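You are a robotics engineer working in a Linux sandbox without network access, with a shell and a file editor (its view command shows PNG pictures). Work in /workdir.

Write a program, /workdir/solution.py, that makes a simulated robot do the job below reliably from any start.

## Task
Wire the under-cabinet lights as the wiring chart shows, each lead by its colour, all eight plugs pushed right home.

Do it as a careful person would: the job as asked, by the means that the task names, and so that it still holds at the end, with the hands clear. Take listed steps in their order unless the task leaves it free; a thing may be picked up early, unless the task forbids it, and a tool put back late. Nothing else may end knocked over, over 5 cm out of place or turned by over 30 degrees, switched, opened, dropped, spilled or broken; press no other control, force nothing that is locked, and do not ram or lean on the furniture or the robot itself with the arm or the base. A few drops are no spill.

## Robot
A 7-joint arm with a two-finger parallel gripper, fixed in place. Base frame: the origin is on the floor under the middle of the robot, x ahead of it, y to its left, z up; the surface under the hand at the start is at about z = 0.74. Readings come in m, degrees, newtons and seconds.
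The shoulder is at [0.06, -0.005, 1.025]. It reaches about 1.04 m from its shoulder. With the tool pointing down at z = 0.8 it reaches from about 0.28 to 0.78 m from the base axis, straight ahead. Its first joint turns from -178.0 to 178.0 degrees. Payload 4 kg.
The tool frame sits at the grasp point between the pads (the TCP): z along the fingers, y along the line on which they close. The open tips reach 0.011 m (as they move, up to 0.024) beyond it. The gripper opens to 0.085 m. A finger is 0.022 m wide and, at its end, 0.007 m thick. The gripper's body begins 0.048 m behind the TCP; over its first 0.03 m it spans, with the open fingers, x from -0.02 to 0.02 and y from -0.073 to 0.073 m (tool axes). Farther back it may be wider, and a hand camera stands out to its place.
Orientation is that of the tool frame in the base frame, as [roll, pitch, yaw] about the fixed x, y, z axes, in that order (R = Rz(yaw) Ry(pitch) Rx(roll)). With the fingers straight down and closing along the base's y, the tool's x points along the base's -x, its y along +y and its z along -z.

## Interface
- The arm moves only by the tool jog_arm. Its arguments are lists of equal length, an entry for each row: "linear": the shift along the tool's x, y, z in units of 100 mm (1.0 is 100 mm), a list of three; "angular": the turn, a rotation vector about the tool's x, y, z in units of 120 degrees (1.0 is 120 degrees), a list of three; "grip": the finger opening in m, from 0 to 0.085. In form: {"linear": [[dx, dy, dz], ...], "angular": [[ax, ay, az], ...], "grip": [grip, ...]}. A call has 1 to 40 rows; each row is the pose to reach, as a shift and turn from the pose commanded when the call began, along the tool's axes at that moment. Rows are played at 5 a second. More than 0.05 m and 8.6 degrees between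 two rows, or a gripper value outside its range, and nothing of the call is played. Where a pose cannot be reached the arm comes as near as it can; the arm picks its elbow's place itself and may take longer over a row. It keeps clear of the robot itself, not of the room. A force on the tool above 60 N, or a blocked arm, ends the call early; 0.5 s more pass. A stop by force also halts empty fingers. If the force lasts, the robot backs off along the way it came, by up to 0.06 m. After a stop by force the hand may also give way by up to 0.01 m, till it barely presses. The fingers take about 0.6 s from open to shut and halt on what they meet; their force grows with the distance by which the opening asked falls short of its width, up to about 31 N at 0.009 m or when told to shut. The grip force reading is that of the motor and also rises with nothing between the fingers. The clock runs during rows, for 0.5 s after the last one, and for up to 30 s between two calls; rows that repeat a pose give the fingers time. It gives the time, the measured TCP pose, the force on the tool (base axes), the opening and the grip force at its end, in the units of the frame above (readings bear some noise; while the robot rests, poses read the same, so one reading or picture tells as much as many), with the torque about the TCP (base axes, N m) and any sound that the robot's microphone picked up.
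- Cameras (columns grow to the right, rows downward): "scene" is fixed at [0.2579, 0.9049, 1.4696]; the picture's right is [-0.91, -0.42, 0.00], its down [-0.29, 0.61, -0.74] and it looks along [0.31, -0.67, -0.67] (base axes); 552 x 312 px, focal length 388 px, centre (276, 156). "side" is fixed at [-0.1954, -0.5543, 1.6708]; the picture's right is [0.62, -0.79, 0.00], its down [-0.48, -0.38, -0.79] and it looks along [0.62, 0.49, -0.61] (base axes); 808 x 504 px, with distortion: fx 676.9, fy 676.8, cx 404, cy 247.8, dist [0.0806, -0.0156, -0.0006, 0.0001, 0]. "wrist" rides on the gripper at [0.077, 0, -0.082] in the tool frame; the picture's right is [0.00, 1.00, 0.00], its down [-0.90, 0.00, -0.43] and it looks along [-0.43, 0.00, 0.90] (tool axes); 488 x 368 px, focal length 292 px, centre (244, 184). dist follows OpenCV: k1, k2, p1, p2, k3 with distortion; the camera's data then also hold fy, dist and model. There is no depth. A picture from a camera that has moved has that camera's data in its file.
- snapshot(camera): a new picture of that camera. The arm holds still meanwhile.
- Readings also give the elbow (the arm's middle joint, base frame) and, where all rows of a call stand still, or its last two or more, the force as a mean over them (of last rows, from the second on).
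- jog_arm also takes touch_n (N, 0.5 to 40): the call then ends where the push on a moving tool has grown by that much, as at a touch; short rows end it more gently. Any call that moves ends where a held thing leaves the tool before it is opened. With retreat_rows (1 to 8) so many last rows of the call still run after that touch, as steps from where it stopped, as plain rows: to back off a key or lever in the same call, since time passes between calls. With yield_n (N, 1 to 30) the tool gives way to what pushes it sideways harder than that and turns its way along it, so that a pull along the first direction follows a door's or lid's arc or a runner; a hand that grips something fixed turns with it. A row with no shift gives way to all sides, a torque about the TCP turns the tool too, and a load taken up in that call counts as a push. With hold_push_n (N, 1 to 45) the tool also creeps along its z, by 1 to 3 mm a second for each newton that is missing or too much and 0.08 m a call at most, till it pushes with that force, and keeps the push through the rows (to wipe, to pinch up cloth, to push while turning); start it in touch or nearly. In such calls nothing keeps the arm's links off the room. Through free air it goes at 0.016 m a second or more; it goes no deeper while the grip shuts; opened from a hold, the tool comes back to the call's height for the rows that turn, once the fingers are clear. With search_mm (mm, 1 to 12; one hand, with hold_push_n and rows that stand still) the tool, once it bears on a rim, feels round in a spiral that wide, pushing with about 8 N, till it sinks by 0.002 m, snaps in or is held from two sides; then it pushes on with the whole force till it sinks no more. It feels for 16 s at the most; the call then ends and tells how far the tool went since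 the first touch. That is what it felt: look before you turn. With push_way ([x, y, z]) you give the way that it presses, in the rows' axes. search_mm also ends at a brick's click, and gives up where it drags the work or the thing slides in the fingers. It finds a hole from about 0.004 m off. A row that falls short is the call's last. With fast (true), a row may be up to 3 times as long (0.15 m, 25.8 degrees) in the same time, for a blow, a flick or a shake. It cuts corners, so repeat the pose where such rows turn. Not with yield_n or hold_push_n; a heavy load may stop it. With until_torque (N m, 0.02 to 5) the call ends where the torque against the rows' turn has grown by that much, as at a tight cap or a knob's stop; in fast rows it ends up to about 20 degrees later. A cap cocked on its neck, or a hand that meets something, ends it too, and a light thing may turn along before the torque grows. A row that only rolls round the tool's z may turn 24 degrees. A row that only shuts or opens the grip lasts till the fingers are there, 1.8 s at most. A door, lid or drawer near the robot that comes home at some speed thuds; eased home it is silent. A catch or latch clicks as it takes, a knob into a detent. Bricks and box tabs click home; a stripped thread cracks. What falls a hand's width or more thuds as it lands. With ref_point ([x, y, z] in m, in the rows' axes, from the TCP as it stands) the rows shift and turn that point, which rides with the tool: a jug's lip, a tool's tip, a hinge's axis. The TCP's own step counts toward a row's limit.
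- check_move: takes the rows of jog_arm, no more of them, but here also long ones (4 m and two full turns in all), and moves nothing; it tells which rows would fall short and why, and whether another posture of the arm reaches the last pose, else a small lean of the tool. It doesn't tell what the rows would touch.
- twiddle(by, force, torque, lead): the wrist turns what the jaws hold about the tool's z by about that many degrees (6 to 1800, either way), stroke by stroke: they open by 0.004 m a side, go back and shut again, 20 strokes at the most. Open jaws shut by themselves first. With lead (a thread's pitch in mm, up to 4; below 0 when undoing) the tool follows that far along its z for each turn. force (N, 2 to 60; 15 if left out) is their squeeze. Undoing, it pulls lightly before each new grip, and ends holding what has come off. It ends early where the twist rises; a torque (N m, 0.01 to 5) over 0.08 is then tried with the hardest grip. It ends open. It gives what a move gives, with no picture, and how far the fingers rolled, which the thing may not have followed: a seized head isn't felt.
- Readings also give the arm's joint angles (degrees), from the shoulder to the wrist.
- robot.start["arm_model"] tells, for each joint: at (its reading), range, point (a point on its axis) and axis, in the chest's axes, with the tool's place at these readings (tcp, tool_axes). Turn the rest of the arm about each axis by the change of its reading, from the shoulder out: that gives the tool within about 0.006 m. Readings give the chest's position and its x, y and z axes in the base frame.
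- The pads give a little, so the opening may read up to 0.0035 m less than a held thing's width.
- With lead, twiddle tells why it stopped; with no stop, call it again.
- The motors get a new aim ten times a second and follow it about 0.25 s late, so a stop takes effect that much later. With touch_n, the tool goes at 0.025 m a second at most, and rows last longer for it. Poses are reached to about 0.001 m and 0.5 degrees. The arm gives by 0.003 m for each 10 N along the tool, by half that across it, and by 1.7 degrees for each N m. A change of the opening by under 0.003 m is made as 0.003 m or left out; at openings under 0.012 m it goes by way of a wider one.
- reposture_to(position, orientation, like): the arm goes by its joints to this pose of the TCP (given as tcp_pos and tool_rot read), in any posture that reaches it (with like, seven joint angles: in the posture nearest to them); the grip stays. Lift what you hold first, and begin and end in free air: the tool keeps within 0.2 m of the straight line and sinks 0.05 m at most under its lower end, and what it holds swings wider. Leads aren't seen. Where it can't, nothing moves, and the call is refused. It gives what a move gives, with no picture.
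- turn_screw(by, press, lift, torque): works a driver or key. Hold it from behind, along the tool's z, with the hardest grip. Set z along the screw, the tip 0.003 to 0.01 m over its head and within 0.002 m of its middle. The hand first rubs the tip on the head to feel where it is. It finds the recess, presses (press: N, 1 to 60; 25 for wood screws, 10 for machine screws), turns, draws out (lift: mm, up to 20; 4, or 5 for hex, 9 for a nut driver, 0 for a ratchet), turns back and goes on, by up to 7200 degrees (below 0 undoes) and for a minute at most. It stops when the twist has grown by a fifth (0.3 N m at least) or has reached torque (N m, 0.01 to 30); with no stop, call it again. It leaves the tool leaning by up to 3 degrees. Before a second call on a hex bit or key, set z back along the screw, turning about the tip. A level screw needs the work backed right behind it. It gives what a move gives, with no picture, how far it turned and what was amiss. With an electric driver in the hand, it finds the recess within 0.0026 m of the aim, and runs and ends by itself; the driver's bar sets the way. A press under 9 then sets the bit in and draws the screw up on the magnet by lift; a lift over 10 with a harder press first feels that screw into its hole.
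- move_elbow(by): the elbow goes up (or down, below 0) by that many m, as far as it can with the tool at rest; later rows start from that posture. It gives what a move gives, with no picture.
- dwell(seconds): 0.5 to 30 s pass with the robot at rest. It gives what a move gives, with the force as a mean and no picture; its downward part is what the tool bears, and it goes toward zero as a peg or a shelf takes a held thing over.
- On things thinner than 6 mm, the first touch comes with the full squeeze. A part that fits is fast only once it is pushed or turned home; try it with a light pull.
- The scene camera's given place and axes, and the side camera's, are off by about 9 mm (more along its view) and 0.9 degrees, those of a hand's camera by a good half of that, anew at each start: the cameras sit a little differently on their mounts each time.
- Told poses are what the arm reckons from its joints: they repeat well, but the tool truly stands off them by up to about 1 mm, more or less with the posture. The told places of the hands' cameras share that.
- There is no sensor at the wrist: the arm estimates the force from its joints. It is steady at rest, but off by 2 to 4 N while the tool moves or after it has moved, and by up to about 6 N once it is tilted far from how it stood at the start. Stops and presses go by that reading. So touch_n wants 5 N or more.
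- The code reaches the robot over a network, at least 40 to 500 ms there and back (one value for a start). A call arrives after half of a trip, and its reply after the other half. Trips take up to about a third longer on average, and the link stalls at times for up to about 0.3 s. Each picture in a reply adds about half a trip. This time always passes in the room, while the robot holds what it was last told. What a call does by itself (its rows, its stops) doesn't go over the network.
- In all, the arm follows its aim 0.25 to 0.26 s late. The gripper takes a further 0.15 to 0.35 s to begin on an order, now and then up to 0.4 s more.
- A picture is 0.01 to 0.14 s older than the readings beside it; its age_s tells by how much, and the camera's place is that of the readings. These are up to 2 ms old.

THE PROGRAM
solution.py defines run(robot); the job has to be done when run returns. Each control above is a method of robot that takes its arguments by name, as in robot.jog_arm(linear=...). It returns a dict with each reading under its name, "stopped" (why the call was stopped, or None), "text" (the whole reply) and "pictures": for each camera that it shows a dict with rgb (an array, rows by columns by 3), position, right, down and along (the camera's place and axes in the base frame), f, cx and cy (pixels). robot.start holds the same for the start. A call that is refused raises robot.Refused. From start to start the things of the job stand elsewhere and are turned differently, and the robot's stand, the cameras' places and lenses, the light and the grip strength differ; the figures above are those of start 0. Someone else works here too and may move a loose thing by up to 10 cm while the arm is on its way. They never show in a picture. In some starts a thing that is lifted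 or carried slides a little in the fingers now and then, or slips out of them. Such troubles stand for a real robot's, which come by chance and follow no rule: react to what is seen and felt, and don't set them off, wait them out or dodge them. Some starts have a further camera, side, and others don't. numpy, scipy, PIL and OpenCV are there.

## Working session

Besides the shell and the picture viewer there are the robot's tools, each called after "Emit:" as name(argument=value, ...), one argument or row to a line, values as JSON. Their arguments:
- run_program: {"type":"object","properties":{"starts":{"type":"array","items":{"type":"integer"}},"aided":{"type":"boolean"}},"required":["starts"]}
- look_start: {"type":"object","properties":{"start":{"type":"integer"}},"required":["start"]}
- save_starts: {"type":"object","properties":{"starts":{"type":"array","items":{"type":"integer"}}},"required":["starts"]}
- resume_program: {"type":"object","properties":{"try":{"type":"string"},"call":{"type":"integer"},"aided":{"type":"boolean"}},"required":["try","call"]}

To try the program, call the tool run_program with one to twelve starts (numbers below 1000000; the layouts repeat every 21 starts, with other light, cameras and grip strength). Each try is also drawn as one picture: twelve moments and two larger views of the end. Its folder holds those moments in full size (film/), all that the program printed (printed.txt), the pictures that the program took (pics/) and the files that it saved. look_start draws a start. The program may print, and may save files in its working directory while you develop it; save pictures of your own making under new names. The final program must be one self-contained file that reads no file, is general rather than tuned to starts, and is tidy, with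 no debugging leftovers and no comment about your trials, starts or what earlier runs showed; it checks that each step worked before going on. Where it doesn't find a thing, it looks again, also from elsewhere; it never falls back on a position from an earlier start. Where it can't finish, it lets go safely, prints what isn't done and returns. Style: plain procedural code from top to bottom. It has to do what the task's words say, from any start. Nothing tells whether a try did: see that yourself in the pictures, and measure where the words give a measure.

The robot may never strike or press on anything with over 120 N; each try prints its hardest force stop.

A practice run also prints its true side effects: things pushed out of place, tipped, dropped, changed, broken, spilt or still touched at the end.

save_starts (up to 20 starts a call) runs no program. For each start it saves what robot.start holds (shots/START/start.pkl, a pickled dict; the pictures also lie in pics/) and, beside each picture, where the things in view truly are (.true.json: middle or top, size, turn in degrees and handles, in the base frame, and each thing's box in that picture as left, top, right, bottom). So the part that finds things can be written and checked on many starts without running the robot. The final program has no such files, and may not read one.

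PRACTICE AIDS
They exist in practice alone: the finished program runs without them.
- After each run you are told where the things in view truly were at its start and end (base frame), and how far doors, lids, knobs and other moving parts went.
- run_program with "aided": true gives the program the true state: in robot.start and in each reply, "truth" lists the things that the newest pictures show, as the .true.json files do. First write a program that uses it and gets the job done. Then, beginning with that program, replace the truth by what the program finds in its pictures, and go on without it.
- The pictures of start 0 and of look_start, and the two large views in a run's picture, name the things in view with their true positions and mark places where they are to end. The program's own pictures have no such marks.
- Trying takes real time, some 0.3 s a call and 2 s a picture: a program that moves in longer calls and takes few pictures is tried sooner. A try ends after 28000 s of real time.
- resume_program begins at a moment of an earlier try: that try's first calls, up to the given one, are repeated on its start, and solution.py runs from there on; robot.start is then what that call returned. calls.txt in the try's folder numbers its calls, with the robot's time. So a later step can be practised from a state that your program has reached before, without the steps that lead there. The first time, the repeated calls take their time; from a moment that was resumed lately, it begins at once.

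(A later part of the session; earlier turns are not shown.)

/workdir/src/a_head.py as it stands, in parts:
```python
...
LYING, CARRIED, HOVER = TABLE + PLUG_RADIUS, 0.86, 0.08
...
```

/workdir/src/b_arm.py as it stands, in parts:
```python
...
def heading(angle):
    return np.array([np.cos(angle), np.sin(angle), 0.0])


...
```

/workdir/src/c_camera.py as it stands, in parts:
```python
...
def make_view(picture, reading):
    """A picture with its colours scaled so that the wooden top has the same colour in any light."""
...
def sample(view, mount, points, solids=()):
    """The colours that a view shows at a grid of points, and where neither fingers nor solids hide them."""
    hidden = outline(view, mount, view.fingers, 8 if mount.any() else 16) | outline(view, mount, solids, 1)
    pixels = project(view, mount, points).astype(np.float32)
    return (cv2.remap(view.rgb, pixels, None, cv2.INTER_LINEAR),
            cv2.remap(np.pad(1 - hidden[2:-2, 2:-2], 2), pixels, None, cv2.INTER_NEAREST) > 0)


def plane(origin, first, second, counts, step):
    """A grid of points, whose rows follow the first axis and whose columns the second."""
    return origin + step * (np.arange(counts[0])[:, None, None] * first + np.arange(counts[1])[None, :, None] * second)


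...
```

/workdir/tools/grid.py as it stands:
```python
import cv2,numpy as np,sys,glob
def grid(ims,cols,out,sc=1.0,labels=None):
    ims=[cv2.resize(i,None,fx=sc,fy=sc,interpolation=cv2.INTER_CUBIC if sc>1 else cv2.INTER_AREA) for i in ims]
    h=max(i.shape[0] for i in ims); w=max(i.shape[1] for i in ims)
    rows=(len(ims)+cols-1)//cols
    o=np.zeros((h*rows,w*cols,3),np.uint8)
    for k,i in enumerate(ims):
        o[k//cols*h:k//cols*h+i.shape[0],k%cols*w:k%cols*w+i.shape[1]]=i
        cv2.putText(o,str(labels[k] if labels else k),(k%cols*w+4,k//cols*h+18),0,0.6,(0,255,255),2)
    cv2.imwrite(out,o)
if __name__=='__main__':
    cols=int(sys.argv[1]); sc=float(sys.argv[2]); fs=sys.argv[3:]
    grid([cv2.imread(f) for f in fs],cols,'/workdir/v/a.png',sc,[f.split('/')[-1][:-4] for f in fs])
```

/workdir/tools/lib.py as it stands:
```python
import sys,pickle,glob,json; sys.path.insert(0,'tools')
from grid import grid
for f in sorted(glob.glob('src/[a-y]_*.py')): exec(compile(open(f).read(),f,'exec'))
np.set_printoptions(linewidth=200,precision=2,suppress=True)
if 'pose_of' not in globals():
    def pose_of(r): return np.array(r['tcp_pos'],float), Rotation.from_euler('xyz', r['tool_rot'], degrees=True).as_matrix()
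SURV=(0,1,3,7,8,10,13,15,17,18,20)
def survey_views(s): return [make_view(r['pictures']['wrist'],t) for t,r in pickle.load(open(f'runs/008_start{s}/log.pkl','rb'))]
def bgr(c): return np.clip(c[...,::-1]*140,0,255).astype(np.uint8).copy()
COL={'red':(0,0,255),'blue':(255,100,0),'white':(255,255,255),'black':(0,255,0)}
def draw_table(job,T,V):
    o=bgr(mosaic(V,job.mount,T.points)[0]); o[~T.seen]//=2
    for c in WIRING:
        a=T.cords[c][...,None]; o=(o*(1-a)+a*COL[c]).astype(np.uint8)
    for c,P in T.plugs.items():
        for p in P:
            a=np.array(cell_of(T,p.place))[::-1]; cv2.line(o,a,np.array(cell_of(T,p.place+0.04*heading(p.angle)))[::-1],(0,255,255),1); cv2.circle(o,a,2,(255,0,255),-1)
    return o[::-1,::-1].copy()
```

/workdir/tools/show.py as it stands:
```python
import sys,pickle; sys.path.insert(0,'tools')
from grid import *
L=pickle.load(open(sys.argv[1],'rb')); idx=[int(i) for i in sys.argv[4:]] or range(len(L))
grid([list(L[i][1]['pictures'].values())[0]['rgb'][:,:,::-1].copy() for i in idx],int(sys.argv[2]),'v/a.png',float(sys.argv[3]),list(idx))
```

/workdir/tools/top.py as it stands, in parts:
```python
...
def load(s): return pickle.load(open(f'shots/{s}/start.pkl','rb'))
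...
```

```bash
cd /workdir && L=runs/009_start15/log.txt; n=$(grep -n "> pick" $L | head -1 | cut -d: -f1); sed -n "1,$((n+48))p" $L | cut -c1-210 | grep -v "measure_rail\|< survey"; echo ....; n=$(grep -n "> push_home.*OUT" $L | head -1 | cut -d: -f1); sed -n "$((n-16)),$((n+22))p" $L | cut -c1-150
```

```text
  #1 t6/4 (0.485,-0.1204,0.9935) F(-0.9,2.1,0) o85.3 J(16,8,44,117,-27,38,45) 
  #2 pic 0
  #3 t9/7 (0.4843,0.2005,0.9938) F(-0.7,1.3,0.6) o85.3 J(62,13,34,110,8,38,-36) 
  #4 pic 1
  #5 t12/9 (0.4844,0.52,0.9928) F(0,0.9,0.5) o85.3 J(73,45,29,58,0,66,-54) 
  #6 pic 2
< find_board [0.522 0.146]
  #7 t14/12 (0.5118,0.2757,0.8498) F(-0.1,2.2,-1) o85.3 J(59,35,27,110,2,18,-40) 
  #8 pic 3
  #9 t17/14 (0.5107,0.0161,0.8494) F(-0.8,2.1,0.1) o85.3 J(4,24,1,128,11,2,-13) 
  #10 pic 4
  #11 t22/18 (0.4834,-0.1985,0.8888) F(-0.2,1.9,-1.7) o85.3 J(-51,28,-41,115,51,35,115) 
  #12 pic 5
  #13 t24/21 (0.5058,0.0387,0.8901) F(-0.2,1.6,0.5) o85.3 J(-27,29,-50,119,57,36,109) 
  #14 pic 6
  #15 t27/23 (0.5069,0.236,0.8889) F(-0.9,0.6,0.3) o85.3 J(2,36,-48,106,59,47,97) 
  #16 pic 7
  #17 t30/26 (0.5094,0.4253,0.8905) F(-0.8,0.9,-1.8) o85.3 J(28,49,-45,79,58,64,94) 
  #18 pic 8
  #19 t37/32 (0.5598,0.2764,0.8476) F(-1.2,1.7,1.3) o85.3 J(36,37,0,101,36,26,-67) 
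  #20 pic 9
  #21 t39/34 (0.5615,0.0164,0.8484) F(0.3,0.8,-0.1) o85.3 J(-7,30,-12,118,42,10,-42) 
  #22 pic 10
  #23 t44/38 (0.4843,-0.149,0.8902) F(0.4,1.8,-1.2) o85.3 J(-53,32,-56,117,62,43,98) 
  #24 pic 11
  #25 t46/40 (0.5062,0.0888,0.8884) F(-1.4,0.4,1.2) o85.3 J(-24,35,-60,116,66,47,95) 
  #26 pic 12
  #27 t49/43 (0.5086,0.2858,0.8905) F(-0.8,1.3,-0.8) o85.3 J(4,44,-58,100,66,59,90) 
  #28 pic 13
  #29 t52/45 (0.5068,0.4754,0.8872) F(0.4,0.2,-0.4) o85.3 J(31,57,-53,68,65,73,93) 
  #30 pic 14
  #31 t58/51 (0.6335,0.4895,0.9942) F(-1.4,1.1,-1.1) o85.3 J(40,57,-29,33,45,79,-58) 
  #32 pic 15
  #33 t62/54 (0.6333,0.1506,0.9927) F(-0.6,1.7,-0.2) o85.3 J(-5,30,-37,88,38,49,-46) 
  #34 pic 16
  #35 t65/57 (0.6316,-0.191,0.993) F(-0.9,2.9,-0.4) o85.3 J(-52,36,-49,85,27,46,1) 
  #36 pic 17
< plan_next {cost=0.812 plug={place=(0.7486,-0.1523,0.745) angle=4.608 fit=1.038 colour=white crossings=()} socket=COFFEE route=[[(0.7486,-0.1523,0.765) 4.608] [(0.7486,-0.1523,0.86) 4.608] [(0.5386,-0.1348,0.8
> pick {place=(0.7486,-0.1523,0.745) angle=4.608 fit=1.038 colour=white crossings=()} COFFEE
  #37 t71/64 (0.7496,-0.1489,0.8457) F(-0.7,1,-0.1) o50.4 J(-11,68,-10,27,18,85,-91) 
  #38 pic 18
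< spot_plug {place=(0.7501,-0.1498,0.745) angle=4.608 fit=1.116}
  #39 t73/66 (0.7502,-0.1444,0.7865) F(-1.1,1.2,-0.8) o26.0 J(-11,71,-10,32,18,77,-92) 
  #40 t75/68 (0.7507,-0.1451,0.7645) F(0.3,1.1,2.2) o26.4 J(-11,72,-12,33,20,75,-93) 
  #41 t77/70 (0.7506,-0.1449,0.765) F(-1.4,1.4,3.9) o15.2 J(-11,72,-12,34,20,75,-93) 
< pick {pitch=0.140 roll=0.000 opening=0.026 bite=0.005 cost=0.000}
  #42 t78/74 (0.7491,-0.1465,0.7819) F(0.5,1.7,0.5) o15.2 J(-11,71,-12,33,20,76,-93) 
  #43 t80/78 (0.7471,-0.1464,0.8778) F(-0.8,1.4,0.4) o15.2 J(-12,60,-11,42,19,74,-94) 
  #44 t82/88 (0.5356,-0.1301,0.8785) F(0,1.2,0.4) o14.9 J(-27,34,-23,97,26,49,-69) 
  #45 t84/98 (0.4545,-0.1826,0.8784) F(0.3,1.7,0.1) o15.2 J(-51,29,-36,111,28,40,-32) 
  #46 t86/105 (0.4732,-0.2047,0.8388) F(-1.1,2,0.1) o15.2 J(-57,39,-42,107,36,40,-4) 
< carry True
> push_home {pitch=0.140 roll=0.000 opening=0.026 bite=0.005 cost=0.000} COFFEE
  #47 t87/109 (0.4779,-0.2044,0.7944) F(-0.9,0.6,0.4) o15.2 J(-54,44,-38,108,41,34,-8) 
  #48 t88/111 (0.4837,-0.2055,0.7943) F(-2.8,1.8,1.5) o15.2 J(-53,44,-38,107,41,35,-8) 
  #49 t90/115 (0.4917,-0.205,0.792) F(-7.7,1.2,-0.2) o15.2 J(-52,45,-38,105,40,36,-8) 
  #50 t91/117 (0.4925,-0.2051,0.7922) F(-11.2,1.9,-0.8) o15.2 J(-52,45,-38,105,40,37,-8) 
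  #51 t92/118 (0.4933,-0.2052,0.7925) F(-14.4,2.1,0.3) o15.2 J(-52,45,-38,104,40,37,-8) 
  #52 t94/120 (0.4939,-0.2053,0.7925) F(-17.3,3.3,0.1) o15.2 J(-52,46,-38,104,40,38,-8) 
  #53 t95/122 (0.4947,-0.2051,0.7925) F(-20,3,0.8) o14.9 J(-51,46,-38,104,39,38,-7) 
  #54 t96/125 (0.4991,-0.2054,0.7923) F(-20.3,2.2,-0.7) o14.9 J(-51,46,-38,103,40,38,-7) heard: snap
  #55 t97/126 (0.4991,-0.2054,0.7923) F(-25.9,2.5,1.5) o14.9 J(-51,46,-38,103,40,38,-7) 
  #56 t98/129 (0.4988,-0.2053,0.7919) F(-4.3,0.4,-7.9) o14.9 J(-51,45,-37,104,40,36,-8) 
< push_home True
  #57 t101/132 (0.4989,-0.2054,0.7921) F(-2.3,0.6,-1.3) o26.0 J(-51,45,-37,104,40,36,-8) 
  #58 t102/133 (0.4981,-0.2054,0.8524) F(1.4,1.2,-2.3) o26.0 J(-55,40,-43,102,34,43,-3) 
< wire_plug True
  #59 t104/134 (0.6346,-0.1903,0.992) F(1.7,2.1,-1.2) o85.3 J(-52,37,-50,84,29,48,-1) 
  #60 pic 19
  #61 t107/137 (0.6343,0.1494,0.9926) F(0.3,0.4,0.2) o85.3 J(-5,31,-38,88,39,49,-46) 
  #62 pic 20
  #63 t111/141 (0.6357,0.4894,0.9958) F(-1.2,2.1,-1.2) o85.3 J(40,58,-31,32,47,80,-57) 
  #64 pic 21
< plan_next {cost=-1.407 plug={place=(0.6926,0.1777,0.745) angle=0.838 fit=1.037 colour=white crossings=()} socket=C route=[[(0.6926,0.1777,0.765) 0.838] [(0.6779,0.1516,0.86) 0.838] [(0.5386,0.0015,0.918) 1.04
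> pick {place=(0.6926,0.1777,0.745) angle=0.838 fit=1.037 colour=white crossings=()} C
  #65 t116/148 (0.6868,0.1751,0.8432) F(-0.2,1,0.5) o50.0 J(-7,61,-50,62,43,66,10) 
  #66 pic 22
< spot_plug {place=(0.6931,0.1752,0.745) angle=0.733 fit=1.123}
  #67 t119/150 (0.6907,0.1706,0.789) F(-0.9,0.6,0.4) o26.0 J(-6,64,-46,65,44,59,3) 
  #68 t121/153 (0.6892,0.1721,0.7681) F(-1.9,1.9,6.1) o26.4 J(-6,66,-45,66,45,57,3) 
  #69 t122/157 (0.6892,0.1721,0.768) F(-1.9,1.8,6.4) o26.4 J(-6,66,-45,66,45,57,3) 
  #70 t124/161 (0.6889,0.1716,0.844) F(-0.1,1.4,-0.2) o26.0 J(-6,60,-48,63,42,65,5) 
< pick None
< wire_plug False
  #71 t125/162 (0.6889,0.1715,0.8495) F(1.3,2.3,-2.6) o26.0 J(-6,60,-48,62,42,66,5) 
  #72 t128/164 (0.6355,0.4893,0.9933) F(-0.1,2.4,-0.4) o85.3 J(41,58,-30,31,46,80,-57) 
....
< survey {plugs={black:[{place=(0.6666,0.0077,0.745) angle=5.864 fit=0.949 colour=black crossings=()}] red:[] blue:[] white:[{place=(0.6326,0.1357,0.7
< plan_next {cost=-1.640 plug={place=(0.6666,0.0077,0.745) angle=5.864 fit=0.949 colour=black crossings=()} socket=OUT route=[[(0.6666,0.0077,0.765) 5
> pick {place=(0.6666,0.0077,0.745) angle=5.864 fit=0.949 colour=black crossings=()} OUT
  #252 t423/712 (0.6618,0.0088,0.8412) F(1,1,0.8) o50.4 J(-5,47,-14,77,19,51,-40) 
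  #253 pic 54
< spot_plug {place=(0.6661,0.0142,0.745) angle=5.760 fit=1.107}
  #254 t425/714 (0.661,0.0162,0.789) F(-0.8,1.4,0.5) o26.4 J(-2,51,-11,79,19,46,-47) 
  #255 t427/716 (0.6618,0.0172,0.7648) F(-0.9,-0.1,3.7) o26.4 J(-2,53,-10,80,19,43,-47) 
  #256 t428/719 (0.662,0.0172,0.7653) F(-0.4,0.2,4.5) o14.9 J(-2,53,-10,79,19,43,-47) 
< pick {pitch=0.140 roll=0.000 opening=0.026 bite=0.005 cost=0.000}
  #257 t430/726 (0.6624,0.0106,0.7829) F(-1,1.5,-1.3) o14.9 J(-4,51,-12,80,20,44,-41) 
  #258 t432/737 (0.6421,0.0311,0.8775) F(0.8,2.2,-0.1) o14.9 J(-4,42,-16,79,18,54,-41) 
  #259 t436/758 (0.5356,0.3006,0.9364) F(0,0.3,-1.3) o14.9 J(7,41,-42,78,26,63,9) 
  #260 t438/776 (0.4037,0.3513,0.9948) F(0.4,0.1,-1.8) o14.9 J(24,26,-35,88,20,64,-33) 
  #261 t441/782 (0.4733,0.3747,0.8398) F(-0.1,0.4,0.1) o14.9 J(34,43,-20,86,26,50,-64) 
< carry True
> push_home {pitch=0.140 roll=0.000 opening=0.026 bite=0.005 cost=0.000} OUT
  #262 t442/785 (0.4778,0.3751,0.7937) F(0,1.1,1.2) o14.9 J(35,48,-18,87,27,44,-65) 
  #263 t444/788 (0.4837,0.3743,0.7952) F(-1.2,0,-0.3) o14.9 J(34,48,-19,86,28,45,-66) 
  #264 t445/792 (0.4928,0.3748,0.7948) F(-5.6,1.6,0.6) o14.9 J(33,49,-19,84,28,46,-64) 
  #265 t446/793 (0.493,0.3749,0.7948) F(-10,0.3,2.3) o14.9 J(33,49,-19,84,28,47,-64) 
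  #266 t448/796 (0.4938,0.375,0.7947) F(-13.8,-0.8,2.7) o14.9 J(33,49,-19,84,28,47,-64) 
  #267 t449/797 (0.4939,0.375,0.7948) F(-17.4,-1.7,2.8) o14.9 J(33,50,-19,83,27,48,-64) 
  #268 t450/799 (0.4943,0.375,0.7948) F(-21.9,-2.3,3.9) o14.9 J(32,50,-19,83,27,48,-63) 
  #269 t451/801 (0.4943,0.3751,0.7949) F(-25.2,-3.4,5.3) o14.9 J(32,50,-20,82,27,48,-63) 
  #270 t452/803 (0.4942,0.3752,0.795) F(-29.6,-3.8,6.6) o14.9 J(32,50,-20,82,27,49,-63) 
  #271 t453/805 (0.4944,0.3752,0.7951) F(-35.8,-6.4,8.9) o14.9 J(32,50,-20,82,27,49,-62) 
  #272 t454/806 (0.4945,0.3753,0.7952) F(-39.6,-7.6,10.1) o14.9 J(32,50,-20,81,26,50,-62) 
  #273 t456/808 (0.4947,0.3753,0.7953) F(-44,-7.4,11.7) o14.9 J(32,51,-20,81,26,50,-62) 
  #274 t457/810 (0.4949,0.3753,0.7953) F(-46,-6.6,11.8) o14.9 J(32,51,-20,80,26,51,-61) 
  #275 t459/814 (0.4939,0.3747,0.7941) F(-4,1.3,1) o14.9 J(33,49,-18,84,28,46,-64) 
  #276 t460/817 (0.482,0.3746,0.7949) F(-0.4,1.7,0) o14.9 J(34,48,-18,86,28,45,-66) 
  #277 t461/819 (0.4776,0.3748,0.7975) F(0.4,0.8,-1.6) o14.9 J(34,47,-18,87,28,45,-66) 
  #278 t462/821 (0.4838,0.3744,0.7978) F(-1.4,0.3,0.1) o14.9 J(34,48,-18,86,28,45,-65) 
  #279 t464/825 (0.4913,0.375,0.7976) F(-7.7,0.8,1.9) o14.9 J(33,48,-18,84,27,46,-64) 
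  #280 t465/827 (0.4935,0.3745,0.7949) F(-6.4,0.4,-2.1) o14.9 J(33,49,-19,84,27,47,-63) 
  #281 t466/828 (0.4935,0.3745,0.795) F(-10.9,-0.3,-0.5) o14.9 J(33,49,-19,83,27,47,-63) 
  #282 t468/830 (0.4937,0.3746,0.7951) F(-15.6,-1.2,0.9) o14.9 J(33,49,-19,83,27,48,-62) 
  #283 t469/832 (0.4942,0.3747,0.795) F(-18.6,-2.2,2) o14.9 J(33,50,-19,83,26,48,-62) 
```

```bash
cd /workdir && grep -A2 "> pick" runs/009_start15/log.txt | grep "pic [0-9]" | tr '\n' ' '; python tools/show.py runs/009_start15/log.pkl 4 0.9 3 5 9 18 20 22 52 53 54 58 62 66
```

```text
  #38 pic 18   #66 pic 22   #79 pic 26   #91 pic 30   #104 pic 34   #130 pic 38   #158 pic 42   #185 pic 46   #213 pic 50   #253 pic 54   #358 pic 62   #463 pic 70   #484 pic 78 
```

View /workdir/v/a.png

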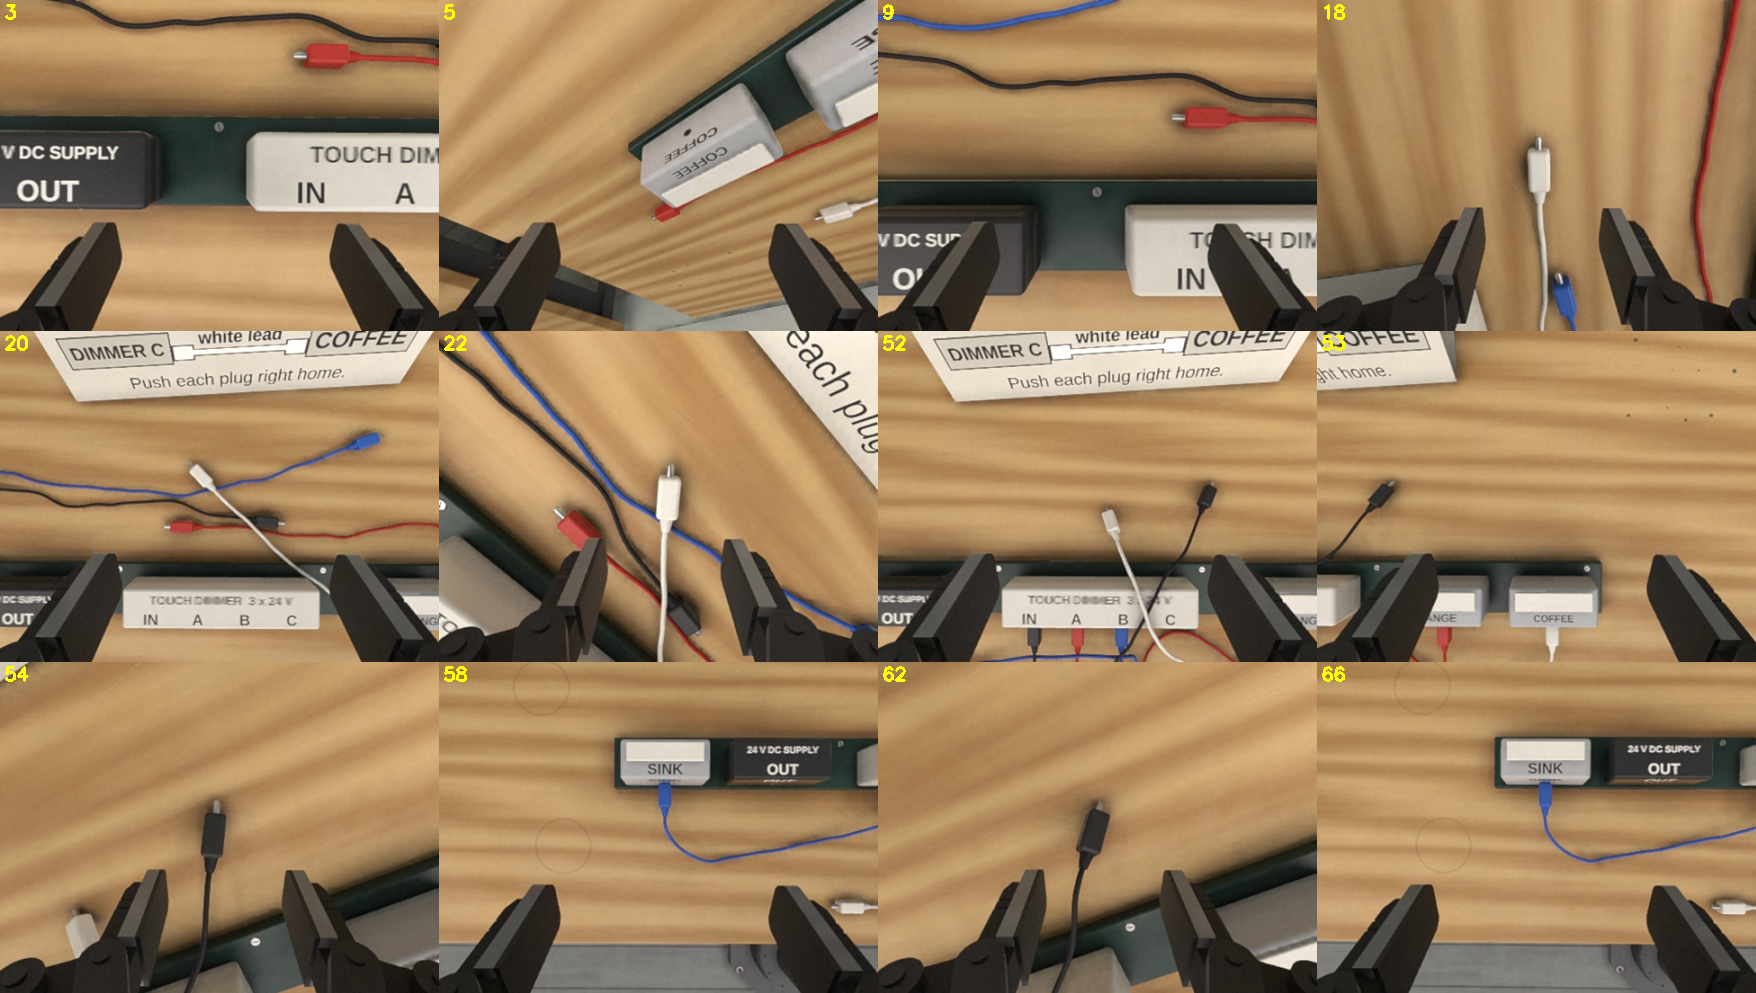

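```bash
cd /workdir
cat > tools/t.py <<'E'
exec(open('tools/lib.py').read())
L=pickle.load(open('runs/009_start15/log.pkl','rb')); job=SimpleNamespace(**pickle.load(open('runs/009_start15/job.pkl','rb')))
ims=[]
for k,p,a in ((18,(0.7501,-0.1498),4.608),(22,(0.6931,0.1752),0.733),(34,(0.6201,-0.3043),4.712),(42,(0.7396,-0.0348),5.079),(50,(0.6811,0.4732),1.414),(54,(0.6661,0.0142),5.76)):
    v=make_view(L[k][1]['pictures']['wrist'],L[k][0]); d=heading(a); n=heading(a+np.pi/2)
    P=plane(np.r_[p,LYING]+0.035*d+0.02*n,-d,-n,(800,400),0.0001); c,s=sample(v,job.mount,P); o=bgr(c)
    for t in range(0,800,50): cv2.line(o,(0,t),(14 if t!=350 else 40,t),(0,255,255),1)
    for t in range(0,400,50): cv2.line(o,(t,0),(t,14),(0,255,255),1)
    ims.append(o)
grid(ims,6,'v/a.png',0.75)
E
python tools/t.py
```

```text
(no output)
```

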